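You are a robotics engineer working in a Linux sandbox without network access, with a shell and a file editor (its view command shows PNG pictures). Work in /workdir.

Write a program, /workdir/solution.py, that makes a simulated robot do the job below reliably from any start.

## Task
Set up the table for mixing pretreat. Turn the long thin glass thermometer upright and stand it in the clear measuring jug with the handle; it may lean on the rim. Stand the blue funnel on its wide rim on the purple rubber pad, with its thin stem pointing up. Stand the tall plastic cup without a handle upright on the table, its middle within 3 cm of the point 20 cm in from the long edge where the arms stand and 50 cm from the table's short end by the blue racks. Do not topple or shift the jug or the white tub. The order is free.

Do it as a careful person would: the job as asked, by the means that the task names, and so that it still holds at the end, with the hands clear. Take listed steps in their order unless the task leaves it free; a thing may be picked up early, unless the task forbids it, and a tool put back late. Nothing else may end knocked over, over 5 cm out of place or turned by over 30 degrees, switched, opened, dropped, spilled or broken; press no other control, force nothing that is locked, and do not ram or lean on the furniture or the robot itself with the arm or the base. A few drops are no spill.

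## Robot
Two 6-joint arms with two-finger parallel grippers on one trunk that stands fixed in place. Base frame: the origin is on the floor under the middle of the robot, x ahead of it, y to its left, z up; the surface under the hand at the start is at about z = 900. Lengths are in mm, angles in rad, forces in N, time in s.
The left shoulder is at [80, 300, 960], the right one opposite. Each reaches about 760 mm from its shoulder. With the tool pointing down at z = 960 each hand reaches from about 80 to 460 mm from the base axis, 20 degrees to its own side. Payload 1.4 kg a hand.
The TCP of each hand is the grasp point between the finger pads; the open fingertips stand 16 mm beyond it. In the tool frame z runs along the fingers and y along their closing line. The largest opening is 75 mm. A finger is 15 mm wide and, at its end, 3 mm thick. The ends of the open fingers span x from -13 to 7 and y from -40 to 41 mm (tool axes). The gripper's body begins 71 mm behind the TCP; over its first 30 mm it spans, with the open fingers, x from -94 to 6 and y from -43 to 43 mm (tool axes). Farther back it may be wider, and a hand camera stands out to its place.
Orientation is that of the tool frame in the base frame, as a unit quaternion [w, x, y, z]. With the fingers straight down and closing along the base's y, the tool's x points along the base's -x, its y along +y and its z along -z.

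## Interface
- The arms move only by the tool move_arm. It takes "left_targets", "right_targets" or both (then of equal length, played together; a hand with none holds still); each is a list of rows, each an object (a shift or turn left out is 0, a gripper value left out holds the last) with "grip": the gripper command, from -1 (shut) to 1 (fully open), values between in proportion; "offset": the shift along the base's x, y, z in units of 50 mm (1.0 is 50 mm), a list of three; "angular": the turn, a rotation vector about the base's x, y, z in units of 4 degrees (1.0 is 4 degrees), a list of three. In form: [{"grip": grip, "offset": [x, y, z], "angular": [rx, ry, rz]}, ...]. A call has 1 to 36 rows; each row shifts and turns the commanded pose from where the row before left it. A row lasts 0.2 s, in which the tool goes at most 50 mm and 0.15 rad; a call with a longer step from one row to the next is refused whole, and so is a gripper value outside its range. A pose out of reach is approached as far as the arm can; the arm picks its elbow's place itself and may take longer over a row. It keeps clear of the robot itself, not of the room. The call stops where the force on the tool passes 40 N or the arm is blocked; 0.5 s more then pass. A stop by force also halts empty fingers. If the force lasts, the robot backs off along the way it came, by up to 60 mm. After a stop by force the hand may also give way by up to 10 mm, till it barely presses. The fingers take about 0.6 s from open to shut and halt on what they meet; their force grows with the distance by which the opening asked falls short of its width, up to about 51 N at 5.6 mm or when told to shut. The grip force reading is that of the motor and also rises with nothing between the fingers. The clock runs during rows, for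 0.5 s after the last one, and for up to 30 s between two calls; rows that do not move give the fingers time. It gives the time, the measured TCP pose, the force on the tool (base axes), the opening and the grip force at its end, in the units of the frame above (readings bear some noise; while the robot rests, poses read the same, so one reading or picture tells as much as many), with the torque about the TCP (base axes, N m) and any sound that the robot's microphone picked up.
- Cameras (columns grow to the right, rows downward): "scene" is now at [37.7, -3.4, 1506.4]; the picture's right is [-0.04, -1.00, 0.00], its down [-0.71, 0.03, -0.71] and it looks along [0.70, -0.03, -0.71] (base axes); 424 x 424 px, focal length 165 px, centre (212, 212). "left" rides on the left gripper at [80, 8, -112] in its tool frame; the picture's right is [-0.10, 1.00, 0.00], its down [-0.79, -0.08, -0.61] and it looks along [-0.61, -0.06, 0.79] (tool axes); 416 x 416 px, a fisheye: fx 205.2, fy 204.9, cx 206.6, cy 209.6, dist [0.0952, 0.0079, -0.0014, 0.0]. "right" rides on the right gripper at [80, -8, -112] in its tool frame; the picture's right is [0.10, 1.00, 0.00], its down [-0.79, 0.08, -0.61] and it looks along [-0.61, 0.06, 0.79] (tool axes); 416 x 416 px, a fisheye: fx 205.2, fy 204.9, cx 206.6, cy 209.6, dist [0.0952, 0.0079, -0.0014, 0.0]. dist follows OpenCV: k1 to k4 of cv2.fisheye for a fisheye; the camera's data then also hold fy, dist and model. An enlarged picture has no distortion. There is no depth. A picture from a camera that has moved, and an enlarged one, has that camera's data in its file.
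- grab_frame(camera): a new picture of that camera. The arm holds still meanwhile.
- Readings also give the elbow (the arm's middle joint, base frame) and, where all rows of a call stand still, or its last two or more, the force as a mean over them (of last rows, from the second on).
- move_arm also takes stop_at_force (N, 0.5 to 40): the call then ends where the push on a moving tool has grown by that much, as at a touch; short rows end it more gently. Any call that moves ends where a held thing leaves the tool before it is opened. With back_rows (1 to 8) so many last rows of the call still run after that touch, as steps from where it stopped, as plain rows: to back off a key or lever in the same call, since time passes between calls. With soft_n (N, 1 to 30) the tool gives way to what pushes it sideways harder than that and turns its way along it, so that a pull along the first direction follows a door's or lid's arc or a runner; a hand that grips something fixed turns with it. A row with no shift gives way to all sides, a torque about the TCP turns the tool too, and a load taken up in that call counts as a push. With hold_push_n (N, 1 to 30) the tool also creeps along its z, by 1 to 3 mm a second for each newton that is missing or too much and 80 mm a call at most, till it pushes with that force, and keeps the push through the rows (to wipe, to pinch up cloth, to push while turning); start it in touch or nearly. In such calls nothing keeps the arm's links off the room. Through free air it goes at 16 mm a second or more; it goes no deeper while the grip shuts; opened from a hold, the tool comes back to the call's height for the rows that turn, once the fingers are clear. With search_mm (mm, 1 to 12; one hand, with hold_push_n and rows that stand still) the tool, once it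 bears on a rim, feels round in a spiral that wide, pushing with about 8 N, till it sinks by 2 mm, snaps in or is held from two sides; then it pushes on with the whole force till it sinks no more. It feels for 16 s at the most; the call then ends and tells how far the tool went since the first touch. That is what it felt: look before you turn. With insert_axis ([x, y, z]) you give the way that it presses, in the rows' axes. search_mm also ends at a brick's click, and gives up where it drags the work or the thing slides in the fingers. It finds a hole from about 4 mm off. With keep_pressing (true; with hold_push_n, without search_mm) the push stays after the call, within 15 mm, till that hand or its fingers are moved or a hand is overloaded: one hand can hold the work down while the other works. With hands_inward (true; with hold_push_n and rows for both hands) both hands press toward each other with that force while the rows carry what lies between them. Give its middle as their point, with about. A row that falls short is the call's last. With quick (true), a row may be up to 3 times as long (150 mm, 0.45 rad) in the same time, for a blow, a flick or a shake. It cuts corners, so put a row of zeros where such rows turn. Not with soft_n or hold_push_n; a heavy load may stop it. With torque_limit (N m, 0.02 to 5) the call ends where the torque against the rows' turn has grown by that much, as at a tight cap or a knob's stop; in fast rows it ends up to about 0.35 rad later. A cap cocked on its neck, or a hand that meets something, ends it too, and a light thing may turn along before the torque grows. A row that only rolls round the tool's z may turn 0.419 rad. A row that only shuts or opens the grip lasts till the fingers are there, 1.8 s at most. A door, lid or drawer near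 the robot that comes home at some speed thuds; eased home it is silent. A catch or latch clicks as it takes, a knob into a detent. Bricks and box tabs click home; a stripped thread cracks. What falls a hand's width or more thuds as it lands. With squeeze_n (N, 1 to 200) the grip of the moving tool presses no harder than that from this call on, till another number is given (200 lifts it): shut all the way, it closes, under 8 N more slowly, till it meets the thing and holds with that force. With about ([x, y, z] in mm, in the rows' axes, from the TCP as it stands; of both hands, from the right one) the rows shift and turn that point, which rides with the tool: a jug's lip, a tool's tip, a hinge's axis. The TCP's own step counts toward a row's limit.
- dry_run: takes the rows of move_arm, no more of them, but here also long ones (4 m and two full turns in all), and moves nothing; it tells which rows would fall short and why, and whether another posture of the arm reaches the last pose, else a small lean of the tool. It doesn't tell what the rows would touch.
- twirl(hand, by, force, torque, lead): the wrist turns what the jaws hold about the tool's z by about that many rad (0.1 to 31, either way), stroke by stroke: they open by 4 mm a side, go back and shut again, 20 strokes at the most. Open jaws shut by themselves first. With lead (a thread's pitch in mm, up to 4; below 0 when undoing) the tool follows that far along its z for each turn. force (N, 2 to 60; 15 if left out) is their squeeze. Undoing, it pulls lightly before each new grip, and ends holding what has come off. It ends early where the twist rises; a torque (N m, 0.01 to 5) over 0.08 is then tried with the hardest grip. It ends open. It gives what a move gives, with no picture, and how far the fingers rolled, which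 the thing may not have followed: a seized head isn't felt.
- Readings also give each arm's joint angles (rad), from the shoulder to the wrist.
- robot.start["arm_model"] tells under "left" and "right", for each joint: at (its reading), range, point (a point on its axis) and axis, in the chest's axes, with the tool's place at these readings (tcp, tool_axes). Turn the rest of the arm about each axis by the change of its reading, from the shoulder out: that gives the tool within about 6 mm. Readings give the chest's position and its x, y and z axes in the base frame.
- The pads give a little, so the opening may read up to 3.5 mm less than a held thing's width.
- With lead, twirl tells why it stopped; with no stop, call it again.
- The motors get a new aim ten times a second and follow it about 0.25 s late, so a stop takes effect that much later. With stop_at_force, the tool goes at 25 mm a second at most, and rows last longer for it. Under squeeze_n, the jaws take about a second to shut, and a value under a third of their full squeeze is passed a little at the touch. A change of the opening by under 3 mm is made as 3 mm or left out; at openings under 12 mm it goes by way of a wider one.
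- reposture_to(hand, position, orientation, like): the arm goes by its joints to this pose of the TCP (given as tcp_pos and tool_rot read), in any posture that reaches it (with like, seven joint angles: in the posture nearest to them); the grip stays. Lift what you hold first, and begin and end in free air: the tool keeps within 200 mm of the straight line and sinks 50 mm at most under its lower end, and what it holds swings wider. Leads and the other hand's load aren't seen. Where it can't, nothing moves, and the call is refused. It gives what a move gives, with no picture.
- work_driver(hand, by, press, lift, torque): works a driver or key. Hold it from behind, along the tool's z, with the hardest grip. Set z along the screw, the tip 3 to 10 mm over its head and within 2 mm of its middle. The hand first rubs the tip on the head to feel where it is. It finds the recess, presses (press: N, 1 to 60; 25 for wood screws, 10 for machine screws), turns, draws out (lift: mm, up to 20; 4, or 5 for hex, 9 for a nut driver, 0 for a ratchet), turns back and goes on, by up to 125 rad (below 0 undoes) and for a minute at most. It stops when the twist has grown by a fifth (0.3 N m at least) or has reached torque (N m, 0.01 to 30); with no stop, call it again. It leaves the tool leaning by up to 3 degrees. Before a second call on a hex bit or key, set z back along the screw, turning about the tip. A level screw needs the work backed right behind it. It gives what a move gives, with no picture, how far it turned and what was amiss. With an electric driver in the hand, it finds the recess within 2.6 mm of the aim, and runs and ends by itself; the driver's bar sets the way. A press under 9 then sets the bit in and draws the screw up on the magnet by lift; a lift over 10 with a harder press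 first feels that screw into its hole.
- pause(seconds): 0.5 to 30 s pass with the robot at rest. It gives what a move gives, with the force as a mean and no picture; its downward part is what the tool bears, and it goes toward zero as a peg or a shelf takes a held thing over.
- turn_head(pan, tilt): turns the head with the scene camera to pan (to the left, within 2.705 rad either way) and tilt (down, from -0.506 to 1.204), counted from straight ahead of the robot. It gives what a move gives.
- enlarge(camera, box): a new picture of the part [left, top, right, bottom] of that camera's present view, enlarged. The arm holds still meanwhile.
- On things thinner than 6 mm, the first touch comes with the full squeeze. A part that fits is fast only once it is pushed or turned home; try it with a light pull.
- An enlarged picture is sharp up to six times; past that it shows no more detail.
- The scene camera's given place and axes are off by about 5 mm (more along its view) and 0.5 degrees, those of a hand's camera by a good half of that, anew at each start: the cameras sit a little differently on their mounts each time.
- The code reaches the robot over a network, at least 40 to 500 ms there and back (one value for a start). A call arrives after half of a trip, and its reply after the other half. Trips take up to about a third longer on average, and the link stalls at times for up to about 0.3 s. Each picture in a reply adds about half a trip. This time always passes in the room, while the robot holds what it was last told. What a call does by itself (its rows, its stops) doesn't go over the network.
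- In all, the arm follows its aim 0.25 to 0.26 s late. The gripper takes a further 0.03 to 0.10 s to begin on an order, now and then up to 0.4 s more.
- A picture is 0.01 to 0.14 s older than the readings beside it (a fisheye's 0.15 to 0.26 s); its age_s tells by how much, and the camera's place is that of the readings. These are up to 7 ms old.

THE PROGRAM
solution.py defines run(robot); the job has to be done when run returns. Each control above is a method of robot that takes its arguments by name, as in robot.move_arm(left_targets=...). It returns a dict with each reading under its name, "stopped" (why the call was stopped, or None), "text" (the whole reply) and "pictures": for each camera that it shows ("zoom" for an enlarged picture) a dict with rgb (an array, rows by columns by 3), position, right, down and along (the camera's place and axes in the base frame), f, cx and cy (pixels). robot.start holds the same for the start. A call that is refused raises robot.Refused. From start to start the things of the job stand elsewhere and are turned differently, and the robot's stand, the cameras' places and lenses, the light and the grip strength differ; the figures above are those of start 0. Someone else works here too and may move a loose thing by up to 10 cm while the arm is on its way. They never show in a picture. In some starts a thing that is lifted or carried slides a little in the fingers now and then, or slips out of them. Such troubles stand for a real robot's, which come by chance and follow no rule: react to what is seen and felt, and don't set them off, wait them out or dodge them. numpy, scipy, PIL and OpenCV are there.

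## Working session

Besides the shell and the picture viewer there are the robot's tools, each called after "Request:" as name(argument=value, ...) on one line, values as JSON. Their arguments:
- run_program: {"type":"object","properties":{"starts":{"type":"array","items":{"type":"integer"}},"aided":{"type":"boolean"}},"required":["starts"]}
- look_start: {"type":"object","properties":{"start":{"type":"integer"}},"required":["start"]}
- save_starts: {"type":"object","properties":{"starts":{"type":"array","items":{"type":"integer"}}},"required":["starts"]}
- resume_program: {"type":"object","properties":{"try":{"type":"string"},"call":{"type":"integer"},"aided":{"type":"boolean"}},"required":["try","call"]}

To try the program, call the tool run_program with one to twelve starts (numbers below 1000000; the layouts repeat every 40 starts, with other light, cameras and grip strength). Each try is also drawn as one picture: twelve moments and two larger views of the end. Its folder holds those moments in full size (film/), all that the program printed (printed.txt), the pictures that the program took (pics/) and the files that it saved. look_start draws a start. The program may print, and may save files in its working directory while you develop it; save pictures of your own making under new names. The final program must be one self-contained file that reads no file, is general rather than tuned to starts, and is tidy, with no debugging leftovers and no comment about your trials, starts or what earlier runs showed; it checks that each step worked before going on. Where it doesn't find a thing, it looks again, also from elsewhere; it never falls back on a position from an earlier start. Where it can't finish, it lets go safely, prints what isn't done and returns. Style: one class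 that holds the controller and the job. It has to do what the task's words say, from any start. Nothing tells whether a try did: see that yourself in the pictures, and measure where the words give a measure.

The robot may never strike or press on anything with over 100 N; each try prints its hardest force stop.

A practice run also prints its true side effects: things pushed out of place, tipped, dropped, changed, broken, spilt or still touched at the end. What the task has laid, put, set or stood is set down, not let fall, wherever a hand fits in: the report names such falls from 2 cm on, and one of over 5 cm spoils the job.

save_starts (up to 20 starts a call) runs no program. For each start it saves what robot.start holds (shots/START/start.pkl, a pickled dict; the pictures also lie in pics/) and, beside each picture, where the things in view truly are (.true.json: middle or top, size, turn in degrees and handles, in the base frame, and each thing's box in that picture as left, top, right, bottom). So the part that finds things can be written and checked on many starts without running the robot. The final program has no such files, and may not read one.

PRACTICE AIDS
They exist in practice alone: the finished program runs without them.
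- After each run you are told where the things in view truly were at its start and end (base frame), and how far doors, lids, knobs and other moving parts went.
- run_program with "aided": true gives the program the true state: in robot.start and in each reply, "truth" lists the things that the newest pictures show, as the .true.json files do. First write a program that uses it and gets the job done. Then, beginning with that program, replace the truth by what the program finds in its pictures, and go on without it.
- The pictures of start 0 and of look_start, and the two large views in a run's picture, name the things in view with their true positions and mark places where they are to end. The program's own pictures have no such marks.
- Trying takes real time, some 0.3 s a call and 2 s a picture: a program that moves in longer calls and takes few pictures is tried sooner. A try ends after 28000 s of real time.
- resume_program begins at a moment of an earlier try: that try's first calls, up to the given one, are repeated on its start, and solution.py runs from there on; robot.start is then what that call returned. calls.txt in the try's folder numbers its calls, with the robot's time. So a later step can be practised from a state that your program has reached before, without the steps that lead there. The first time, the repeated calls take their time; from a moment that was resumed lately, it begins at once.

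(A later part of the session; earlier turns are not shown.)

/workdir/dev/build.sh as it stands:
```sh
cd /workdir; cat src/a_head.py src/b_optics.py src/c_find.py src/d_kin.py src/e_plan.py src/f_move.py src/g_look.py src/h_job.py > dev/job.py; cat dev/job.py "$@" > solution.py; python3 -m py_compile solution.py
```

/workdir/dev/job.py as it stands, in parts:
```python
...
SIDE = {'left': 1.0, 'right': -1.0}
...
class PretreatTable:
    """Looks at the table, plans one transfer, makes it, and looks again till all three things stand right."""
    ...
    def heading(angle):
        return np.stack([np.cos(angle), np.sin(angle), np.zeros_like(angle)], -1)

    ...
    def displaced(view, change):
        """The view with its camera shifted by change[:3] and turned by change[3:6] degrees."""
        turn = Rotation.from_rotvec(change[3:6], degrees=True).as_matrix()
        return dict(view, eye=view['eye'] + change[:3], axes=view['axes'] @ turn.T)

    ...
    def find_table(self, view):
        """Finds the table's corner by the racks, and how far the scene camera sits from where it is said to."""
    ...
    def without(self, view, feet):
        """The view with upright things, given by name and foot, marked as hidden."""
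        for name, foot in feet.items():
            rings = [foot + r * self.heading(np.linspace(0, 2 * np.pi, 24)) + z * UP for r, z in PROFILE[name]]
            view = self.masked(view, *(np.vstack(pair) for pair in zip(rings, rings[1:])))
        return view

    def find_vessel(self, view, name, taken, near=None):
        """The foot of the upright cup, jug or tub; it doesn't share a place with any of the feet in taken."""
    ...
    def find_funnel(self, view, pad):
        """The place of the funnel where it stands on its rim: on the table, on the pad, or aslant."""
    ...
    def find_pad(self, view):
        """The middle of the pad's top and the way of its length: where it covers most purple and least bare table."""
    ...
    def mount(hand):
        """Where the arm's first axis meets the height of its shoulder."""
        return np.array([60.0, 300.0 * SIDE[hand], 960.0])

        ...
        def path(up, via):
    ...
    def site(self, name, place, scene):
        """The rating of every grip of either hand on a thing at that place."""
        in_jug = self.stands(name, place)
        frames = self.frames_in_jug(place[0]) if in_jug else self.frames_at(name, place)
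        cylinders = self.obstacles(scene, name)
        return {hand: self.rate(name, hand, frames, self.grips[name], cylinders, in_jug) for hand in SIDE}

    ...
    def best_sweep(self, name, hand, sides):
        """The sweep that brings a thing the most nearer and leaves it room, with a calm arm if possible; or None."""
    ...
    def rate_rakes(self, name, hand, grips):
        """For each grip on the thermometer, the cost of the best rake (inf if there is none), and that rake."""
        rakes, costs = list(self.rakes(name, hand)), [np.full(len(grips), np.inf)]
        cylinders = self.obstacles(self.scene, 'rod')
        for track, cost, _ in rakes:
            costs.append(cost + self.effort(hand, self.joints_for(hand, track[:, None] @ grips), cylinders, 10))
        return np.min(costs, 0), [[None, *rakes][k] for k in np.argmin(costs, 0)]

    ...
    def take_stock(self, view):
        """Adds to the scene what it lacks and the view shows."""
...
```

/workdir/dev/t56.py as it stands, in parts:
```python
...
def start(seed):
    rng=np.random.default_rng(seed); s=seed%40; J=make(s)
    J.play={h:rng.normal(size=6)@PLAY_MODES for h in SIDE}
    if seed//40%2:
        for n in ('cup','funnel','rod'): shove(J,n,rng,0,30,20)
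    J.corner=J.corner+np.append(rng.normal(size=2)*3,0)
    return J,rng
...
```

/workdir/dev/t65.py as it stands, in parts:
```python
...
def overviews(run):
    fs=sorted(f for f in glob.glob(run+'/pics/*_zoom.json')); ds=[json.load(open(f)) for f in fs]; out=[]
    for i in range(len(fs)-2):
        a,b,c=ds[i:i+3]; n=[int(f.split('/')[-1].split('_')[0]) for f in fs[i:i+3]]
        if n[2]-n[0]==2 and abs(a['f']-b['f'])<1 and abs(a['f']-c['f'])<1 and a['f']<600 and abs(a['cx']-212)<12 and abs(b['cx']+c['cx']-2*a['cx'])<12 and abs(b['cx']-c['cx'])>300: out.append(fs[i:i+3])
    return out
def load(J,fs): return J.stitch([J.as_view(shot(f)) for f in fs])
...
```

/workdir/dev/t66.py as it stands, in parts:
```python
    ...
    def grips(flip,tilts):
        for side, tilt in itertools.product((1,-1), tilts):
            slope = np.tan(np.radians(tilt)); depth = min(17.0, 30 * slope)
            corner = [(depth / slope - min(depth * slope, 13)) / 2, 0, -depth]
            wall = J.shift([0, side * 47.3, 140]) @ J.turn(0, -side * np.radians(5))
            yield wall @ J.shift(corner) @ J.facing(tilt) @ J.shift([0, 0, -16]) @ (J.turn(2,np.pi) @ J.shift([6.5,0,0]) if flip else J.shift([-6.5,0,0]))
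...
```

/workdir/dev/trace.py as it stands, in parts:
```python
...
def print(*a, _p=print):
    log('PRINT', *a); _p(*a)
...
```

```bash
cd /workdir && sh dev/build.sh dev/trace.py && cat dev/lg.sh && cat dev/t70.py | head -60 && cat dev/base.py | head -40
```

```text
# usage: lg.sh run from to
grep -v "  settle" /workdir/runs/$1/log.txt | sed "s/'//g; s/ \+/ /g; s/\[ /[/g; s/, /,/g; s/\.0\b//g; s/tcp moves/mv/" | sed -n "${2:-1},${3:-999}p" | cut -c1-175
import sys; sys.path.insert(0,'dev')
from t65 import *
from multiprocessing import Pool
class K(PretreatTable):
    def fit_upright(s,*a):
        r=super().fit_upright(*a); s.U.append(r); return r
    def fit_aslant(s,*a):
        r=super().fit_aslant(*a); s.A.append(r); return r
def one(run):
    O=overviews(run); J=K.__new__(K); o=[]
    if not O or not J.find_table(load(J,O[0])): return o
    for fs in O:
        v=J.displaced(load(J,fs),J.head_error); J.U=[];J.A=[]; t0=time.time(); p=J.find_funnel(v,J.find_pad(v))
        if not J.U: o.append((0,0,0,run[5:],fs[0][-13:-10],'none')); continue
        u=max(J.U,key=lambda f:f[1]); a=max(J.A,key=lambda f:f[1])
        o.append((round(a[1]-u[1],2),round(u[1],2),round(np.degrees(np.arccos(a[0][1][2]))),run[5:],fs[0][-13:-10],'ASKEW' if isinstance(p,tuple) else 'None' if p is None else '',str(a[0][0].round()),str(a[0][1].round(2))))
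    return o
if __name__=='__main__':
    with Pool(2) as p: R=sum(p.map(one,sorted(sum((glob.glob('runs/%s_*'%a) for a in sys.argv[1:]),[])),1),[])
    print(len(R))
    for r in sorted(R,reverse=True)[:24]: print(*r)
    print('lowest upright',*[(r[1],r[0],r[3]) for r in sorted((r for r in R if r[5]!='ASKEW'),key=lambda r:r[1])[:10]])
import numpy as np, cv2, pickle
from scipy.spatial.transform import Rotation as Rot
np.set_printoptions(precision=2,suppress=True,linewidth=200)
SIDE={'left':1.0,'right':-1.0}
LO=np.array([-2.5,-1.536,0.035,-1.536,-1.536,-2.059]); HI=np.array([2.5,2.059,3.054,1.536,1.536,2.059])
def rx(a): c,s=np.cos(a),np.sin(a); return np.array([[1,0,0],[0,c,-s],[0,s,c]])
def ry(a): c,s=np.cos(a),np.sin(a); return np.array([[c,0,s],[0,1,0],[-s,0,c]])
def rz(a): c,s=np.cos(a),np.sin(a); return np.array([[c,-s,0],[s,c,0],[0,0,1]])
def fk(h,q,full=False):
    R=rz(q[0]); p=np.array([60,300*SIDE[h],960.])+R@[20,0,0]; P=[p]
    R=R@ry(q[1]); p=p+R@[0,0,264]; P.append(p)
    R=R@ry(q[2]); p=p+R@[-60,0,245]; P.append(p)
    R=R@ry(q[3]); p=p+R@[0,0,74]; P.append(p)
    R=R@rx(q[4])@rz(q[5]); p=p+R@[44,0,166.3]
    return (p,R,P) if full else (p,R)
def ik(h,p,R):
    w=np.asarray(p)-R@[44,0,166.3]-[60,300*SIDE[h],960]
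    q0=np.arctan2(w[1],w[0]); M=rz(-q0)@R
    q4=-np.arcsin(np.clip(M[1,2],-1,1)); pitch=np.arctan2(M[0,2],M[2,2])
    if pitch<-np.pi/4: pitch+=2*np.pi
    q5=np.arctan2(M[1,0],M[1,1])
    r=np.hypot(w[0],w[1])-20-74*np.sin(pitch); z=w[2]-74*np.cos(pitch)
    L=np.hypot(60,245); c=(r*r+z*z-264**2-L*L)/(2*264*L)
    if abs(c)>1: return None
    b=np.arccos(c); q1=np.arctan2(r,z)-np.arctan2(L*np.sin(b),264+L*np.cos(b)); q2=b+np.arctan2(60,245)
    q=np.array([q0,q1,q2,pitch-q1-q2,q4,q5])
    return q if (q>=LO).all() and (q<=HI).all() else None
def tool(yaw,tilt,roll=0):
    "yaw: heading; tilt: below horizontal; degrees"
    return rz(np.radians(yaw))@ry(np.radians(90+tilt))@rz(np.radians(roll))
def quat(q): return Rot.from_quat([q[1],q[2],q[3],q[0]]).as_matrix()
def joints(r,h):
    a=np.array(r[h+'_joint angles']); s=-SIDE[h]
    return np.array([s*a[0],a[1],a[3],a[4],s*(a[5]-np.pi/2),s*a[6]])
class Base:
    def __init__(s,robot):
        s.r=robot; s.last=robot.start; s.cmd={h:s.pose(h) for h in SIDE}; s.log=[]
    def pose(s,h): return np.array(s.last[h+'_tcp_pos']),quat(s.last[h+'_tool_rot'])
    def rows(s,start,path):
        p,R=start; out=[]
```

Request:
run_program(starts=[6137])

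```text
start 6137: the program ran to its end; ended at 487 s after 268 calls; force stops 0; side effects: none; picture: runs/087_start6137/film.png
truly, at the start (base frame, mm): lab thermometer middle [507.0, -211.0, 905.0], turned 78.0 degrees; measuring jug middle [693.0, -313.0, 972.0], turned 112.0 degrees; funnel middle [710.0, -85.0, 962.0], turned 41.0 degrees; rubber pad middle [640.0, 201.0, 906.0], turned -94.0 degrees; plastic cup middle [797.0, 100.0, 970.0], turned 0.0 degrees; white table far end top [730.0, -170.0, 900.0], turned 0.0 degrees; white ink tub middle [1040.0, -100.0, 954.0], turned -23.0 degrees
truly, at the end (base frame, mm): lab thermometer middle [647.0, -327.0, 1053.0], turned -175.0 degrees; measuring jug middle [693.0, -313.0, 972.0], turned 112.0 degrees; funnel middle [642.0, 203.0, 974.0], turned 66.0 degrees; rubber pad middle [640.0, 201.0, 906.0], turned -94.0 degrees; plastic cup middle [561.0, -155.0, 970.0], turned -69.0 degrees; white table far end top [730.0, -170.0, 900.0], turned 0.0 degrees; white ink tub middle [1040.0, -100.0, 954.0], turned -23.0 degrees
Moving the cup: the cup is not in the hand
The table is set.
```

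```bash
cd /workdir && cp clean_083.py solution.py && sh dev/lg.sh 087_start6137 | grep -E "SURVEY|MAKE|SWEEP|RAKE|raked|PRINT" | head -40; cat dev/t65.py | head -40; sed -n 1,140p src/g_look.py
```

```text
#24 39s SURVEY {pad: [639,199,912,10,99,0],rod: [477,-358,905,21,98,0],funnel: [704,-92,900],cup: [798,100,900],jug: [703,-328,900],tub: [1042,-99,900]} []
#24 39s SWEEP cup left 1 worth 6 D 765
#38 69s SURVEY {pad: [639,199,912,10,99,0],rod: [477,-358,905,21,98,0],funnel: [704,-92,900],cup: [802,126,900],jug: [702,-328,900],tub: [1042,-99,900]} []
#38 69s SWEEP cup left 1 worth 7 D 762
#52 100s SURVEY {pad: [639,199,912,10,99,0],rod: [477,-358,905,21,98,0],funnel: [704,-92,900],cup: [805,154,900],jug: [703,-328,900],tub: [1042,-99,900]} []
#52 100s SWEEP cup left 1 worth 8 D 760
#66 129s SURVEY {pad: [639,199,912,10,99,0],rod: [477,-358,905,21,98,0],funnel: [704,-92,900],cup: [806,188,900],jug: [703,-328,900],tub: [1042,-99,900]} []
#66 129s SWEEP cup left 1 worth 10 D 754
#80 159s SURVEY {pad: [639,199,912,10,99,0],rod: [477,-358,905,21,98,0],funnel: [704,-92,900],cup: [803,221,900],jug: [702,-328,900],tub: [1042,-99,900]} []
#80 159s SWEEP cup left -1 worth 13 D 747
#94 188s SURVEY {pad: [639,199,912,10,99,0],rod: [477,-358,905,21,98,0],funnel: [704,-92,900],cup: [791,181,900],jug: [702,-328,900],tub: [1042,-99,900]} []
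#94 188s SWEEP cup left 1 worth 15 D 740
#108 218s SURVEY {pad: [639,199,912,10,99,0],rod: [477,-358,905,21,98,0],funnel: [704,-92,900],cup: [784,217,900],jug: [702,-328,900],tub: [1042,-99,900]} []
#108 218s SWEEP cup left -1 worth 15 D 728
#122 248s SURVEY {pad: [639,199,912,10,99,0],rod: [477,-358,905,21,98,0],funnel: [704,-92,900],cup: [759,164,900],jug: [702,-328,900],tub: [1042,-99,900]} []
#122 248s SWEEP cup left 1 worth 11 D 712
#137 281s SURVEY {pad: [639,199,912,10,99,0],rod: [477,-358,905,21,98,0],funnel: [704,-92,900],cup: [745,204,900],jug: [702,-328,900],tub: [1042,-99,900]} []
#137 281s MAKE rod right cost 3.5 tilt 73 [226.6 1.8 12.5] to [702.4 -327.6 900. 0. 0. 1. ]
#178 344s SURVEY {pad: [639,199,912,10,99,0],funnel: [704,-92,900],cup: [745,204,900],jug: [703,-328,900],tub: [1042,-99,900],rod: [703,-328,900,-26,7,96]} [rod]
#178 344s MAKE cup left cost 3.6 tilt 22 [0.2 -47.3 139.9] to [551.6 -151.6 900. ]
PRINT Moving the cup: the cup is not in the hand
#204 380s SURVEY {pad: [639,199,912,10,99,0],funnel: [704,-92,900],cup: [747,204,900],jug: [702,-328,900],tub: [1042,-99,900],rod: [702,-328,900,-28,8,96]} [rod]
#204 380s MAKE cup left cost 3.8 tilt 22 [0.2 47.3 139.9] to [551.6 -151.6 900. ]
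#237 437s SURVEY {pad: [639,199,912,10,99,0],funnel: [704,-92,900],cup: [563,-155,900],jug: [703,-328,900],tub: [1042,-99,900],rod: [703,-328,900,-26,7,96]} [cup,rod]
#237 437s MAKE funnel left cost 1.7 tilt -0 [-2. 0. 116.] to [639.5 199.1 912. ]
#268 485s SURVEY {pad: [637,200,912,3,100,0],funnel: [639,194,912],cup: [563,-155,900],jug: [702,-328,900],tub: [1042,-99,900],rod: [702,-328,900,-26,7,96]} [cup,funnel,rod]
PRINT The table is set.
import sys,glob,json,time,numpy as np; sys.path.insert(0,'dev')
from job import *
from PIL import Image
np.set_printoptions(precision=2,suppress=True,linewidth=200)
def shot(f):
    d=json.load(open(f)); d['rgb']=np.array(Image.open(f[:-5]+'.png').convert('RGB')); return d
def overviews(run):
    fs=sorted(f for f in glob.glob(run+'/pics/*_zoom.json')); ds=[json.load(open(f)) for f in fs]; out=[]
    for i in range(len(fs)-2):
        a,b,c=ds[i:i+3]; n=[int(f.split('/')[-1].split('_')[0]) for f in fs[i:i+3]]
        if n[2]-n[0]==2 and abs(a['f']-b['f'])<1 and abs(a['f']-c['f'])<1 and a['f']<600 and abs(a['cx']-212)<12 and abs(b['cx']+c['cx']-2*a['cx'])<12 and abs(b['cx']-c['cx'])>300: out.append(fs[i:i+3])
    return out
def load(J,fs): return J.stitch([J.as_view(shot(f)) for f in fs])
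def judge(J,v):
    J.scene={}; J.last_seen={}; v=J.displaced(v,J.head_error)
    pad=J.find_pad(v); fu=J.find_funnel(v,pad); feet={} if fu is None else {'funnel':fu}; w=J.without(v,feet)
    keep=MIN_MERIT['cup']; MIN_MERIT['cup']=-1; up=J.find_vessel(w,'cup',feet.values()); MIN_MERIT['cup']=keep
    t0=time.time(); m,pl=J.find_fallen_cup(w,feet.values())
    return J.rank_places(w,'cup',up[None])[0],up,m,pl,time.time()-t0
if __name__=='__main__':
  for run in sys.argv[1:]:
    J=PretreatTable.__new__(PretreatTable); O=overviews(run); J.find_table(load(J,O[0]))
    for fs in O[:9]:
        mu,up,m,pl,dt=judge(J,load(J,fs))
        print(fs[0][5:],'up %.2f'%mu,up[:2].round(),'lying %.2f'%m,(pl[0]+70*pl[1])[:2].round(),'yaw %.0f'%np.degrees(np.arctan2(pl[1][1],pl[1][0])),'%.1fs'%dt,flush=True)
    # ------------------------------------------------------------------ looking

    def enlarged(self, middle, size):
        """A square of the scene camera's picture, enlarged."""
        width = self.lens['hidden'].shape[0]
        size = int(np.clip(size, 72, width))
        left, top = (int(np.clip(m - size / 2, 0, width - size)) for m in middle)
        reply = self.robot.enlarge(camera='scene', box=[left, top, left + size, top + size])
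        return self.as_view(reply['pictures']['zoom'])

    def close_up(self, points):
        """The scene camera's view of these points."""
        pixels = self.project(self.displaced(self.lens, self.head_error), points)
        view = self.enlarged((pixels.min(0) + pixels.max(0)) / 2, np.ptp(pixels, axis=0).max() + 16)
        return self.displaced(view, self.head_error)

    def view_round(self, foot, radius, height):
        """The scene camera's view of an upright cylinder."""
        ring = foot + radius * self.heading(np.arange(8) * np.pi / 4)
        return self.close_up(np.vstack([ring, ring + height * UP]))

    def overview(self, rows):
        """The scene camera's view of the whole work area, put together from that many rows of enlargements.

        With more than one row, it also takes in what overhangs the near edge.
        """
        focal, centre = self.lens['focal'][0], self.lens['centre']
        size, span = 0.87 * focal / rows ** 0.8, min(2.4 * focal, 2 * centre[0])
        columns = sorted(np.linspace(-1, 1, int(span / size + 1.15)) * (span - size) / 2, key=abs)
        return self.stitch([self.enlarged(centre + [u, v], size)
                            for v in (size - 0.87 * focal) / 2 + 0.94 * size * np.arange(rows) for u in columns])

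    def hand_view(self, hand):
        """The hand camera's view, placed by the readings, with the gripper marked as hidden."""
        view = self.as_view(self.robot.grab_frame(camera=hand)['pictures'][hand])
        half = self.width(hand) / 2
        tip = [(7, 0, 16), (-6, 0, 16), (7, 3, 16), (7, 0, -8), (7, 6, -8), (-20, 0, -8), (-20, 6, -8)]
        root = tip[3:] + [(7, 2, -70), (7, 25, -45), (7, 25, -75), (-94, 2, -62), (-94, 25, -62)]
        parts = [(np.array(part) + [0, half, 0]) * [1, side, 1] for part in (tip, root) for side in (1, -1)]
        body = np.array([(x, y, z) for x, z in ((8, -58), (-20, -160), (40, -160)) for y in np.linspace(-62, 62, 5)])
        return self.masked(view, *(self.apply(self.read_pose(hand), part) for part in (*parts, body)))

    def strayed(self, hand, modes):
        """The play of the joints, changed by so much in each of its modes."""
        return self.play[hand] + modes @ PLAY_MODES

    def as_read(self, hand, modes):
        """What takes true points to where the readings would put them, if the play is changed that way."""
        q = self.read_joints(hand)
        return self.tool_pose(hand, q) @ np.linalg.inv(self.tool_pose(hand, q + self.strayed(hand, modes)))

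    def moved(self, pose, points, tangents):
        return self.apply(pose, points), tangents @ np.swapaxes(pose[..., :3, :3], -1, -2)

    def best_fit(self, view, outlines, guesses, model, spread, prior, width=4.0):
        """Fits a model from the few guesses whose outlines the picture supports best, seeking edges that far."""
        def oddness(x):
            return 0.004 * np.sum(((x - prior) / spread) ** 2, -1)

        merits, fits = self.support(view, *outlines, 0.9 + width / 4.5) - oddness(guesses), []
        for _ in range(int(width) - 1):
            start = guesses[merits.argmax()]
            merits[np.abs((guesses - start) / spread).max(1) < 0.6] = -1
            fits.append(self.fit_edges(model, start, spread, [*np.arange(width, 1.5, -1), 1.5, 1.2, 1.2], prior))
        return max(fits, key=lambda fit: fit[1][0] + 0.1 * sum(fit[1][1:]) - oddness(fit[0]))

    @staticmethod
    def strewn(prior, spread, count):
        """Parameter sets that are strewn round the prior."""
        return prior + spread * np.random.default_rng(0).normal(size=(count, len(prior)))

    def sight_turned(self, hand, name, doubt):
        """From the hand camera's view of the cup or funnel: the play of the joints and its place, or None.

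        Where the hand missed it before and the scene camera still shows it, a fainter outline will do.
        """
        view, place = self.hand_view(hand), self.scene[name]
        frame, foot = self.frames_at(name, place)[0], self.origin(place)
        edges = [(points[::2], tangents[::2]) for points, tangents in self.table_edges(self.corner, self.inward)[1:]]

        def placed(x):
            return self.as_read(hand, x[..., :6]) @ self.shift(x[..., 6:] @ np.eye(2, 3)) @ frame

        def parts(x, held):
            thing = self.moved(placed(x), *self.outline_in(name, placed(held), view))
            return [thing] + [self.moved(self.as_read(hand, x[..., :6]), *edge) for edge in edges]

        prior, spread = np.zeros(8), np.append([doubt] * 6, [5 * doubt + 1.5] * 2)
        guesses = self.strewn(prior, spread, int(5000 * doubt))
        outlines = [np.concatenate(column, 1) for column in zip(*parts(guesses, prior))]
        x, merits = self.best_fit(view, outlines, guesses, lambda x, held: [(view, *part) for part in parts(x, held)],
                                  spread, prior, 3 + 5 * doubt)
        faint = any(np.linalg.norm(foot - missed) < 15 for missed in self.missed[name])
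        if merits[0] > SIGHT_MERIT[name] * (0.8 if faint else 1.0):
            foot = foot + np.append(x[6:], 0)
            return self.strayed(hand, x[:6]), (foot, place[1]) if self.askew(name, place) else foot
        self.missed[name].append(foot)
        return None

    def sight_rod(self, hand, doubt):
        """From the hand camera's view of the thermometer: the play of the joints and its place, or None."""
        view, (end, way) = self.hand_view(hand), self.scene['rod']
        axis, tangents = (np.vstack([part, part]) for part in self.segment(end + 25 * way, end + 270 * way, 5))
        across = np.outer(np.repeat([1, -1], len(axis) // 2), self.unit(np.cross(way, view['eye'] - end)))

        def placed(x):
            return self.as_read(hand, x[..., :6]) @ self.shift(x[..., 6:8] @ np.eye(2, 3))

        def marks(x):
            return self.apply(placed(x), end + np.outer([BULB_AT, COLLAR_AT], way))

        def shaft(u):
            x = by_marks + u @ leeway
            return self.moved(placed(x), axis + (SHAFT_RADIUS + x[..., 8, None, None]) * across, tangents)

        by_marks, leeway, seen = self.fit_marks(view, marks, np.append([doubt] * 6, [4, 4, 0.7]), 30)
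        prior, spread = np.zeros(9), np.ones(9)
        guesses = self.strewn(prior, spread, 4000)
        u, (merit,) = self.best_fit(view, shaft(guesses), guesses, lambda u, _: [(view, *shaft(u))], spread, prior)
        shaft_shows = merit > SIGHT_MERIT['rod']
        x = by_marks + u @ leeway * shaft_shows
        return (self.strayed(hand, x[:6]), (end + np.append(x[6:8], 0), way)) if seen or shaft_shows else None

    def sight_held(self, hand, name, grip):
        """The grip in which the hand camera sees the cup or funnel, or None if it doesn't see it in the hand."""
        view, tool = self.hand_view(hand), self.read_pose(hand)

        def frame(x):
            swing = self.shift(x[..., :3]) @ self.turn(1, x[..., 3]) @ self.turn(0, x[..., 4])
            return tool @ np.linalg.inv(grip) @ self.shift(grip[:3, 3]) @ swing @ self.shift(-grip[:3, 3])

        def outline(x):
            return self.outline_in(name, frame(x), view)

        def model(x, held):
            return [(view, *self.moved(frame(x), *outline(held)))]

        fits = []
        for swing in (0.03, 0.3):
            guesses = np.array(list(itertools.product((-8, -4, 0, 4, 8), (-3, 0, 3), np.arange(-24, 7, 3),
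```

```bash
cd /workdir && sed -n 205,323p src/g_look.py; cat > dev/t71.py <<'EOF'
import sys; sys.path.insert(0,'dev')
from t65 import *
run=sys.argv[1]
O=overviews(run); J=PretreatTable.__new__(PretreatTable); J.find_table(load(J,O[0])); J.scene={}; J.last_seen={}
for fs in O:
    v=J.displaced(load(J,fs),J.head_error); pad=J.find_pad(v); fu=J.find_funnel(v,pad); feet={} if fu is None else {'funnel':fu}; w=J.without(v,feet)
    cup=J.find_vessel(w,'cup',feet.values())
    print(fs[0][-13:-10],'funnel',None if fu is None else np.round(fu),'cup',None if cup is None else (np.round(cup), [round(float(np.hypot(*(cup-J.mount(h))[:2]))) for h in SIDE]),flush=True)
EOF
python3 dev/t71.py runs/086_start6137
```

```text
                misses = np.linalg.norm(self.project(view, bulbs) - pixels.mean(0), axis=1) / scales
                likeness = np.minimum(strength / scales ** 2, 20) * (len(pixels) < 300 * scales ** 2)
                best = max(best, *zip(likeness * np.exp(-2 * (misses / 45) ** 2), swings))
        return best[1]

    def aim_head(self, pan):
        self.reading = self.robot.turn_head(pan=float(pan), tilt=self.head_tilt)
        self.lens = self.as_view(self.robot.grab_frame(camera='scene')['pictures']['scene'])

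    def face_table(self):
        """Aims the head at the table and finds its edges."""
        for tilt, rows in ((0.81, 1), (0.81, 2), (0.73, 2), (0.89, 2)):
            self.head_tilt = tilt
            self.aim_head(0)
            if self.find_table(self.overview(rows)):
                return
        raise self.Trouble('the table does not show')

    def view_from(self, hand, bearing):
        """The hand camera's view from high over the near edge, or None if there is no room for the hand there.

        The table's edges in that view tell the play of the joints.
        """
        lookout = np.array([bearing, *LOOKOUT, 0, 0])
        path = self.empty_path(hand, lookout)
        if path is None or self.clearance(hand, lookout, self.obstacles(self.scene), self.width(hand)) < 15:
            return None
        self.follow(hand, path, 0.9)
        view, edges = self.hand_view(hand), self.table_edges(self.corner, self.inward)

        def parts(x):
            return [self.moved(self.as_read(hand, x), *edge) for edge in edges]

        prior, spread = np.zeros(6), np.ones(6)
        guesses = self.strewn(prior, spread, 6000)
        outlines = [np.concatenate(column, 1) for column in zip(*parts(guesses))]
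        x, merits = self.best_fit(view, outlines, guesses, lambda x, _: [(view, *part) for part in parts(x)],
                                  spread, prior, 6)
        if min(merits[0], merits[2]) > 0.4:
            self.play[hand] = self.strayed(hand, x)
        (eye,), axes = self.moved(np.linalg.inv(self.as_read(hand, prior)), view['eye'][None], view['axes'])
        return dict(view, eye=eye, axes=axes)

    def gauge(self, hand):
        """The play of an arm's joints."""
        self.view_from(hand, -0.15 * SIDE[hand])
        self.go_home(hand)
        return self.play[hand]

    def take_stock(self, view):
        """Adds to the scene what it lacks and the view shows."""
        for name in THINGS:
            feet = {other: self.origin(place) for other, place in self.scene.items() if other in PROFILE}
            if name in self.scene:
                continue
            if name == 'pad':
                place = self.find_pad(view)
            elif name == 'rod':
                place = self.find_lying_rod(view)
            elif name == 'funnel':
                place = self.find_funnel(view, self.scene.get('pad'))
            else:
                place = self.find_vessel(self.without(view, feet), name, feet.values())
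            if place is not None:
                self.scene[name] = place

    def look_in_jug(self, view=None):
        """Adds the thermometer to a scene that lacks it, if it stands in the jug."""
        if 'jug' in self.scene and 'rod' not in self.scene:
            view = view or self.view_round(self.scene['jug'], 120, ROD_LENGTH)
            place = self.find_standing_rod(view, self.scene['jug'])
            if place is not None:
                self.scene['rod'] = self.scene['jug'], place[1]

    def look_over(self, rows):
        """Adds to the scene what the scene camera shows; pad, jug and tub may stay hidden once they were seen."""
        if len(self.scene) < len(THINGS):
            self.take_stock(self.displaced(self.overview(rows), self.head_error))
            for name in self.last_seen.keys() - TASKS.keys():
                self.scene.setdefault(name, self.last_seen[name])
            self.look_in_jug()
            if 'jug' in self.scene and 'rod' not in self.scene:
                self.aim_head(0.6 * np.arctan2(self.scene['jug'][1], self.scene['jug'][0]))
                self.look_in_jug()
                self.aim_head(0)

    def look_for_fallen_cup(self):
        """Adds the cup to a scene that has lost it, if it lies on its side."""
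        if 'cup' in self.last_seen and 'cup' not in self.scene:
            feet = {name: self.origin(place) for name, place in self.scene.items() if name in PROFILE}
            if place := self.find_fallen_cup(self.without(self.displaced(self.overview(1), self.head_error), feet)):
                self.scene['cup'] = place

    def survey(self):
        """Looks at the whole table; for what doesn't show, more closely, then with the hands' cameras, then again."""
        self.last_seen.update(self.scene)
        self.scene = {}
        self.look_over(1)
        self.look_over(2)
        self.look_for_fallen_cup()
        for hand in SIDE:
            if len(self.scene) < len(THINGS):
                for bearing in (0.1, -0.4, -0.9):
                    if view := self.view_from(hand, SIDE[hand] * bearing):
                        self.take_stock(view)
                        self.look_in_jug(view)
                self.go_home(hand)
        self.look_over(2)

    def is_done(self, name):
        place = self.scene.get(name)
        if place is None or self.askew(name, place):
            return False
        if name == 'cup':
            return np.linalg.norm(place - self.on_table(SPOT_IN, SPOT_ALONG)) < 21
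        if name == 'funnel':
            return 'pad' in self.scene and self.pad_gap(self.scene['pad'], place) < -24
        return self.stands(name, place)

013 funnel [704. -92. 900.] cup (array([798., 100., 900.]), [765, 839])
026 funnel [704. -92. 900.] cup (array([798., 100., 900.]), [765, 839])
038 funnel [704. -92. 900.] cup (array([862.,  45., 900.]), [841, 873])
088 funnel [704. -92. 900.] cup (array([838., -34., 900.]), [846, 822])
118 funnel [638. 193. 912.] cup (array([838., -34., 900.]), [846, 822])
159 funnel [639. 193. 912.] cup (array([ 805., -108.,  900.]), [850, 770])
176 funnel [638. 193. 912.] cup (array([ 806., -114.,  900.]), [853, 768])
217 funnel [638. 193. 912.] cup (array([ 780., -150.,  900.]), [849, 735])
233 funnel [638. 193. 912.] cup (array([ 777., -160.,  900.]), [852, 731])
275 funnel [638. 193. 912.] cup (array([ 777., -160.,  900.]), [852, 731])
```

```bash
cd /workdir && sh dev/build.sh && cmp solution.py clean_083.py && cat dev/pl.sh; ls dev/stuck; sed -n 1,50p dev/t56.py; grep -n "def find_handle" -A28 src/c_find.py
```

```text
export OMP_NUM_THREADS=1 OPENBLAS_NUM_THREADS=1; (python3 dev/t13.py $(seq 0 2 39) > /tmp/a.txt 2>&1 &  python3 dev/t13.py $(seq 1 2 39) > /tmp/b.txt 2>&1; wait); cat /tmp/a.txt /tmp/b.txt | sort -n
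1017.pkl
252.pkl
395.pkl
455.pkl
795.pkl
844.pkl
895.pkl
exec(open('dev/t42.py').read().split("def one")[0])
import itertools, copy
PretreatTable.low_path_=PretreatTable.low_path
def quick(self,hand,a,b,cyl,load):
    if np.isnan([a,b]).any(): return None
    p=self.free_path(hand,a,b,cyl,10,load)
    return p if p is not None else self.low_path_(hand,a,b,cyl,load)
PretreatTable.low_path=quick
def free(J,n,p,margin):
    h=J.handle; J.handle=J.true_handle; r=J.room_for(n,p,J.scene); J.handle=h; return r>margin
def shove(J,n,rng,lo,hi,margin=8):
    for _ in range(60):
        d=rng.uniform(lo,hi)*J.heading(rng.uniform(0,2*np.pi)); p=J.scene[n]
        q=(p[0]+d,J.heading(np.arctan2(p[1][1],p[1][0])+rng.normal()*0.1)) if n=='rod' else np.append((p+d)[:2],900)
        if free(J,n,q,margin): J.scene[n]=q; return True
def start(seed):
    rng=np.random.default_rng(seed); s=seed%40; J=make(s)
    J.play={h:rng.normal(size=6)@PLAY_MODES for h in SIDE}
    if seed//40%2:
        for n in ('cup','funnel','rod'): shove(J,n,rng,0,30,20)
    J.corner=J.corner+np.append(rng.normal(size=2)*3,0)
    return J,rng
def play(J,rng,moved_at,slip):
    o=[]; names=('cup','funnel','rod'); sweeps=dict.fromkeys(M.FAR,16); count=dict.fromkeys(names,12)
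    for k in range(45):
        if not names: return o,True
        sw=J.next_sweep([n for n in names if sweeps.get(n)]); m=sw or J.choose(tuple(n for n in names if count[n]>0))
        if m is None: o.append('STUCK'); return o,False
        n=m['name']
        if k==moved_at and shove(J,n,rng,40,100): o.append('MOVED-'+n[0]); J.mistrust[n,m['hand']][m.get('number',0)]+=1.5*(not sw); continue
        if sw:
            sweeps[n]-=1
            for slant,overlap in itertools.product(np.radians(np.arange(-9,20,3)),range(14,46,2)):
                poses,place=J.sweep_poses(n,sw['hand'],sw['side'],slant,overlap)
                if np.allclose(poses,sw['poses']): J.scene[n]=place; break
            o.append('sw'+n[0]); continue
        count[n]-=1
        if 'raked' in m:
            n=m['raked']; _,(r,)=J.rate_rakes(n,m['hand'],m['grip'][None]); J.scene[n]=r[2]; o.append('RAKE'+n[0]); continue
        if rng.uniform()<slip:
            p=J.carry_path(m,J.scene); F=(J.tool_pose(m['hand'],p)@np.linalg.inv(m['grip']))[rng.integers(len(p))]
            if n=='rod':
                way=J.heading(np.arctan2(F[1,0],F[0,0])+rng.normal()*0.3); mid=F[:3,3]+150*F[:3,0]+rng.normal(size=3)*30; q=(np.append(mid[:2],905)-150*way,way)
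            else: q=np.append(F[:2,3]+rng.normal(size=2)*10,900)
            if free(J,n,q,0):
                J.scene[n]=q; J.mistrust[n,m['hand']][m['number']]+=1.5; o.append('SLIP-'+n[0]); names=names if n in names else (*names,n); continue
        dest=J.destination(n,J.scene); final=dest is not None and np.allclose(np.hstack(dest),np.hstack(m['place']))
        o.append(n[0]+m['hand'][0]+('' if final else '*')); J.scene[n]=m['place']; J.laid[n].append(m['place'])
        if n=='rod' and final and rng.uniform()<0.6: J.scene[n]=(m['place'][0],np.array([0.6,0,0.8]))
        names=tuple(x for x in names if x!=n)+(() if final else (n,))
171:    def find_handle(self, view, jug):
172-        """The ways that the jug's handle may point, by the dark strip that it makes."""
173-        ways = self.heading(np.radians(np.arange(0.0, 360.0, 2.0)))
174-        strips = jug + np.linspace(95, 98, 14)[:, None] * ways[:, None] + np.outer(np.linspace(38, 120, 14), UP)
175-        across = self.unit(np.cross(strips - view['eye'], UP))
176-        side_on = (across * ways[:, None]).sum(-1, keepdims=True) ** 2
177-        half = np.sqrt(7 ** 2 * side_on + 12 ** 2 * (1 - side_on))
178-        light = np.log(view['rgb'].mean(-1))
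179-        outside, inside = (np.array([self.sample(light, self.project(view, strips + side * (half + step) * across))
180-                                     for side in (1, -1)]) for step in (1.4, -1.4))
181-        merits = np.clip(outside - inside, -0.03, 0.05).mean(-1).min(0)
182-        return ways[2::5][merits.reshape(-1, 5).max(1) > merits.max() - 0.012]
183-
184-    def find_funnel(self, view, pad):
185-        """The place of the funnel where it stands on its rim: on the table, on the pad, or aslant."""
186-        around = self.heading(np.arange(6) * np.pi / 3)
187-        for _, pixels in self.patches(view, 'blue'):
188-            middle = self.cast(view, pixels.mean(0), TABLE_Z + 25)
189-            area = len(pixels) * (np.linalg.norm(middle - view['eye']) / view['focal'][0]) ** 2
190-            if self.edge_gap(middle) > 0 and 3000 < area < 16000:
191-                on_pad = pad is not None and self.pad_gap(pad, middle) < 40
192-                guess = np.append(middle[:2], TABLE_Z + on_pad * PAD_SIZE[2])
193-                fits = (self.fit_upright(view, 'funnel', at) for at in (guess, *(guess + 12 * around)))
194-                foot, merit = max(fits, key=lambda fit: fit[1])
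195-                place, better = max((self.fit_aslant(view, foot, 0.2 * way) for way in around), key=lambda fit: fit[1])
196-                if better > max(merit + 0.12, 0.65) and place[1][2] < np.cos(0.07):
197-                    return place
198-                if merit > 0.55:
199-                    return foot
```

```bash
cd /workdir && cat dev/t44.py dev/t45.py | head -120; nproc
```

```text
import sys; sys.path.insert(0,'dev')
from t40 import *
def groups(d):
    fs=sorted(glob.glob(d+'/pics/*_zoom.png')); js=[json.load(open(f[:-3]+'json')) for f in fs]
    n=sum(1 for _ in __import__('itertools').takewhile(lambda j:j['f']==js[0]['f'],js[:3]))
    out=[]
    for i in range(len(fs)-2):
        if all(js[i+k]['f']==js[k]['f'] and js[i+k]['cx']==js[k]['cx'] and js[i+k]['cy']==js[k]['cy'] for k in range(3)): out.append(fs[i:i+3])
    return out
def one(d):
    gs=groups(d)
    if len(gs)<2: return []
    s=blank()
    if not s.find_table(s.stitch([s.as_view(shot(f)) for f in gs[0]])): return []
    res=[]
    for g in gs[1:]:
        view=s.displaced(s.stitch([s.as_view(shot(f)) for f in g]),s.head_error); marks=[]
        for colour in ('red','yellow'):
            m=[]
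            for st,px in s.patches(view,colour):
                p=s.cast(view,px.mean(0),905); a=(np.linalg.norm(p-view['eye'])/view['focal'][0])**2
                if s.edge_gap(p)>-100 and len(px)*a<700: m.append((st,st*a,p,float(view['rgb'][int(px.mean(0)[1]),int(px.mean(0)[0])].max())))
            marks.append(m)
        pairs=sorted([(a[0]*b[0],a,b) for a in marks[0] for b in marks[1] if abs(np.linalg.norm(a[2]-b[2])-273)<20 and s.edge_gap((a[2]+b[2])/2)>0],key=lambda p:-p[0])
        for k,(w,a,b) in enumerate(pairs):
            way=s.unit(b[2]-a[2]); axis,t=s.segment(a[2]+15*way,b[2]-15*way,5); ac=4.2*s.unit(np.cross(way,view['eye']-a[2]))
            sup=max(s.support(view,(np.vstack([axis+ac,axis-ac])+u*ac/4.2)[None],np.vstack([t,t])[None],0.9)[0] for u in (-2,0,2))
            res.append((d[5:],os.path.basename(g[0])[:3],k,a[1],b[1],a[3],b[3],s.edge_gap(a[2]),s.edge_gap(b[2]),sup))
    return res
if __name__=='__main__':
    ds=sorted(glob.glob('runs/03[3459]_start*')+glob.glob('runs/04[0237]_start*'))
    with Pool(2) as p: R=sum(p.map(one,ds),[])
    import pickle; pickle.dump(R,open('dev/t44.pkl','wb')); print(len(R))
    f=lambda r:'%s %s #%d red %.1f yel %.1f bright %.0f %.0f gap %.0f %.0f sup %.2f'%r
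    print('others'); [print(f(r)) for r in R if r[2]>0][:12]
    top=[r for r in R if r[2]==0]
    for c in (3,4,9): print('lowest',c); [print(f(r)) for r in sorted(top,key=lambda r:r[c])[:7]]
import sys; sys.path.insert(0,'dev'); sys.path.insert(0,'.')
from t44 import *
import clean_042 as O
def two(d):
    gs=groups(d); s=blank(); out=[]
    if len(gs)<2 or not s.find_table(s.stitch([s.as_view(shot(f)) for f in gs[0]])): return []
    for g in gs[1:]:
        view=s.displaced(s.stitch([s.as_view(shot(f)) for f in g]),s.head_error)
        a,b=O.PretreatTable.find_lying_rod(s,view),s.find_lying_rod(view)
        out.append(None if (a is None)==(b is None) and (a is None or np.linalg.norm(a[0]-b[0])<2) else (d,g[0][-12:],a,b))
    return out
if __name__=='__main__':
    with Pool(2) as p: R=sum(p.map(two,sorted(glob.glob('runs/03[3459]_start*')+glob.glob('runs/04[0237]_start*'))),[])
    print(len(R),[r for r in R if r])
2
```

```bash
cd /workdir && sed -n 50,80p dev/t56.py; sed -n 1,30p dev/t42.py; tail -5 dev/t56_b.txt; grep -c STUCK dev/t56_b.txt; wc -l dev/t56_b.txt; cat > dev/t72.py <<'EOF'
import sys; sys.path.insert(0,'dev')
from t65 import *
import pickle
run='runs/086_start6137'
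O=overviews(run)
class R: start=pickle.load(open(sorted(glob.glob('shots/*/start.pkl'))[0],'rb')); Refused=KeyError
J=PretreatTable(R); J.find_table(load(J,O[0]))
def state(i):
    J.scene={}; J.handle=None; J.take_stock(J.displaced(load(J,O[i]),J.head_error)); print({k:np.round(np.hstack(v),1).tolist() for k,v in J.scene.items()})
for i in (3,4,5,6,7,8):
    state(i)
    for h in (None,J.heading(np.radians([112.]))):
        J.handle=h; t0=time.time()
        sw={(hand,side):J.best_sweep('cup',hand,(side,)) for hand in SIDE for side in (1,-1)}
        src=J.site('cup',J.scene['cup'],J.scene)
        rk={hand:J.rate_rakes('cup',hand,J.grips['rod']) for hand in SIDE}
        print('  handle',h is not None,'sweeps',{k:round(v['worth']/70,1) for k,v in sw.items() if v},'grips',{k:round(v[0].min(),1) for k,v in src.items()},'rakes',{k:(round(v[0].min(),1),None if not np.isfinite(v[0].min()) else v[1][v[0].argmin()][2][:2].round()) for k,v in rk.items()},'%.0fs'%(time.time()-t0),flush=True)
EOF
python3 dev/t72.py
```

```text
        names=tuple(x for x in names if x!=n)+(() if final else (n,))
    o.append('LONG'); return o,False
def one(seed):
    J,rng=start(seed); t0=time.time()
    o,ok=play(J,rng,int(rng.integers(5)),0.15)
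    if not ok: pickle.dump(J.__dict__,open('dev/stuck/%d.pkl'%seed,'wb'))
    return '%d %s %.0fs '%(seed,'ok' if ok else 'FAIL',time.time()-t0)+' '.join(o)
if __name__=='__main__':
    with Pool(2) as p:
        for r in p.imap_unordered(one,range(int(sys.argv[1]),int(sys.argv[2])) if len(sys.argv)==3 else list(map(int,sys.argv[1:]))): print(r,flush=True)
exec(open('dev/t35.py').read().split("for s in map")[0])
import job as M
PretreatTable.choose=M.PretreatTable.choose
from multiprocessing import Pool
def one(a):
    s,seed=a
    J=make(s); o=[]; names=('cup','funnel','rod'); rng=np.random.default_rng(seed*100+s)
    if seed:
        for _ in range(50):
            p=J.scene['cup']+rng.uniform(50,100)*J.heading(rng.uniform(0,2*np.pi))
            if J.room_for('cup',p,J.scene)>25 and J.remoteness(p)[0]>760: J.scene['cup']=p; break
        else: return None
    if all(J.remoteness(J.scene[n])[0]<J.sweep_limit[n]-12 for n in M.FAR): return None
    J.sweep_limit={k:v-12 for k,v in J.sweep_limit.items()}
    o.append('D%d/%d E%d'%(J.remoteness(J.scene['cup'])[0],J.remoteness(J.scene['funnel'])[0],J.edge_gap(J.scene['cup'])))
    for k in range(14):
        if all(J.remoteness(J.scene[n])[0]<=M.FAR[n]+10 for n in M.FAR): break
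        if sw:=J.next_sweep([n for n in names if n in M.FAR]):
            n=sw['name']; best=None
            import itertools
            for slant,overlap in itertools.product(np.radians(np.arange(-9,20,3)),range(14,46,2)):
                poses,place=J.sweep_poses(n,sw['hand'],sw['side'],slant,overlap)
                if np.allclose(poses,sw['poses']): J.scene[n]=place; break
            o.append('sw-%s E%d'%(n[0],J.edge_gap(J.scene[n]))); continue
        m=J.choose(names)
        if m is None: o.append('STUCK'); break
        if 'raked' in m:
            n=m['raked']; _,(r,)=J.rate_rakes(n,m['hand'],m['grip'][None]); J.scene[n]=r[2]; o.append('RAKE-%s%s E%d'%(n[0],m['hand'][0],J.edge_gap(r[2]))); continue
        n=m['name']; dest=J.destination(n,J.scene); final=dest is not None and np.allclose(np.hstack(dest),np.hstack(m['place']))
        o.append(n[0]+('' if final else '*')); J.scene[n]=m['place']
1196 ok 4s fl MOVED-r rr cl
1195 ok 14s MOVED-f SLIP-r fl rr* rr cl
1197 ok 10s swc swc RAKEf MOVED-f fr cl* cr rr* rr
1198 ok 3s fl MOVED-r rr* cl rr
1199 ok 16s fr rl* rl cl
7
960 dev/t56_b.txt
{'pad': [638.0, 198.7, 912.0, 0.1, 1.0, 0.0], 'rod': [477.5, -356.8, 905.0, 0.2, 1.0, 0.0], 'funnel': [703.8, -92.3, 900.0], 'cup': [837.6, -34.4, 900.0], 'jug': [702.3, -328.0, 900.0], 'tub': [1042.3, -99.8, 900.0]}
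  handle False sweeps {} grips {'left': np.float64(inf), 'right': np.float64(inf)} rakes {'left': (np.float64(inf), None), 'right': (np.float64(inf), None)} 0s
  handle True sweeps {} grips {'left': np.float64(inf), 'right': np.float64(inf)} rakes {'left': (np.float64(inf), None), 'right': (np.float64(inf), None)} 0s
{'pad': [636.8, 199.5, 912.0, 0.0, 1.0, 0.0], 'rod': [477.3, -356.7, 905.0, 0.2, 1.0, 0.0], 'funnel': [638.4, 192.8, 912.0], 'cup': [837.6, -34.5, 900.0], 'jug': [702.6, -328.2, 900.0], 'tub': [1042.3, -99.8, 900.0]}
  handle False sweeps {} grips {'left': np.float64(inf), 'right': np.float64(inf)} rakes {'left': (np.float64(3.0), array([757.,  73.])), 'right': (np.float64(3.2), array([ 768., -150.]))} 0s
  handle True sweeps {} grips {'left': np.float64(inf), 'right': np.float64(inf)} rakes {'left': (np.float64(3.0), array([757.,  73.])), 'right': (np.float64(2.1), array([ 768., -150.]))} 0s
{'pad': [636.8, 199.5, 912.0, 0.0, 1.0, 0.0], 'rod': [479.4, -353.9, 905.0, 0.1, 1.0, 0.0], 'funnel': [638.6, 192.9, 912.0], 'cup': [805.4, -108.3, 900.0], 'jug': [702.6, -328.2, 900.0], 'tub': [1042.4, -100.0, 900.0]}
  handle False sweeps {('right', -1): np.float64(1.9)} grips {'left': np.float64(inf), 'right': np.float64(inf)} rakes {'left': (np.float64(6.0), array([779.,  24.])), 'right': (np.float64(3.1), array([ 768., -144.]))} 0s
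  handle True sweeps {('right', -1): np.float64(3.8)} grips {'left': np.float64(inf), 'right': np.float64(inf)} rakes {'left': (np.float64(6.0), array([779.,  24.])), 'right': (np.float64(0.7), array([ 739., -173.]))} 0s
{'pad': [637.2, 199.1, 912.0, 0.0, 1.0, 0.0], 'rod': [479.6, -354.0, 905.0, 0.1, 1.0, 0.0], 'funnel': [638.3, 192.8, 912.0], 'cup': [805.7, -114.4, 900.0], 'jug': [702.6, -328.2, 900.0], 'tub': [1042.2, -99.9, 900.0]}
  handle False sweeps {} grips {'left': np.float64(inf), 'right': np.float64(inf)} rakes {'left': (np.float64(6.2), array([796., -64.])), 'right': (np.float64(3.5), array([ 768., -150.]))} 0s
  handle True sweeps {('right', -1): np.float64(3.7)} grips {'left': np.float64(inf), 'right': np.float64(inf)} rakes {'left': (np.float64(6.2), array([796., -64.])), 'right': (np.float64(1.0), array([ 739., -179.]))} 0s
{'pad': [636.8, 199.5, 912.0, 0.0, 1.0, 0.0], 'rod': [484.4, -351.5, 905.0, 0.1, 1.0, 0.0], 'funnel': [638.3, 192.7, 912.0], 'cup': [779.7, -150.1, 900.0], 'jug': [702.6, -328.2, 900.0], 'tub': [1042.0, -99.7, 900.0]}
  handle False sweeps {} grips {'left': np.float64(inf), 'right': np.float64(inf)} rakes {'left': (np.float64(inf), None), 'right': (np.float64(inf), None)} 0s
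  handle True sweeps {} grips {'left': np.float64(inf), 'right': np.float64(inf)} rakes {'left': (np.float64(inf), None), 'right': (np.float64(0.9), array([ 736., -177.]))} 0s
{'pad': [637.2, 199.1, 912.0, 0.0, 1.0, 0.0], 'rod': [484.4, -351.6, 905.0, 0.1, 1.0, 0.0], 'funnel': [638.3, 192.8, 912.0], 'cup': [777.2, -159.9, 900.0], 'jug': [702.6, -328.2, 900.0], 'tub': [1042.1, -99.7, 900.0]}
  handle False sweeps {} grips {'left': np.float64(inf), 'right': np.float64(inf)} rakes {'left': (np.float64(inf), None), 'right': (np.float64(inf), None)} 0s
  handle True sweeps {} grips {'left': np.float64(inf), 'right': np.float64(inf)} rakes {'left': (np.float64(inf), None), 'right': (np.float64(1.4), array([ 733., -187.]))} 0s
```

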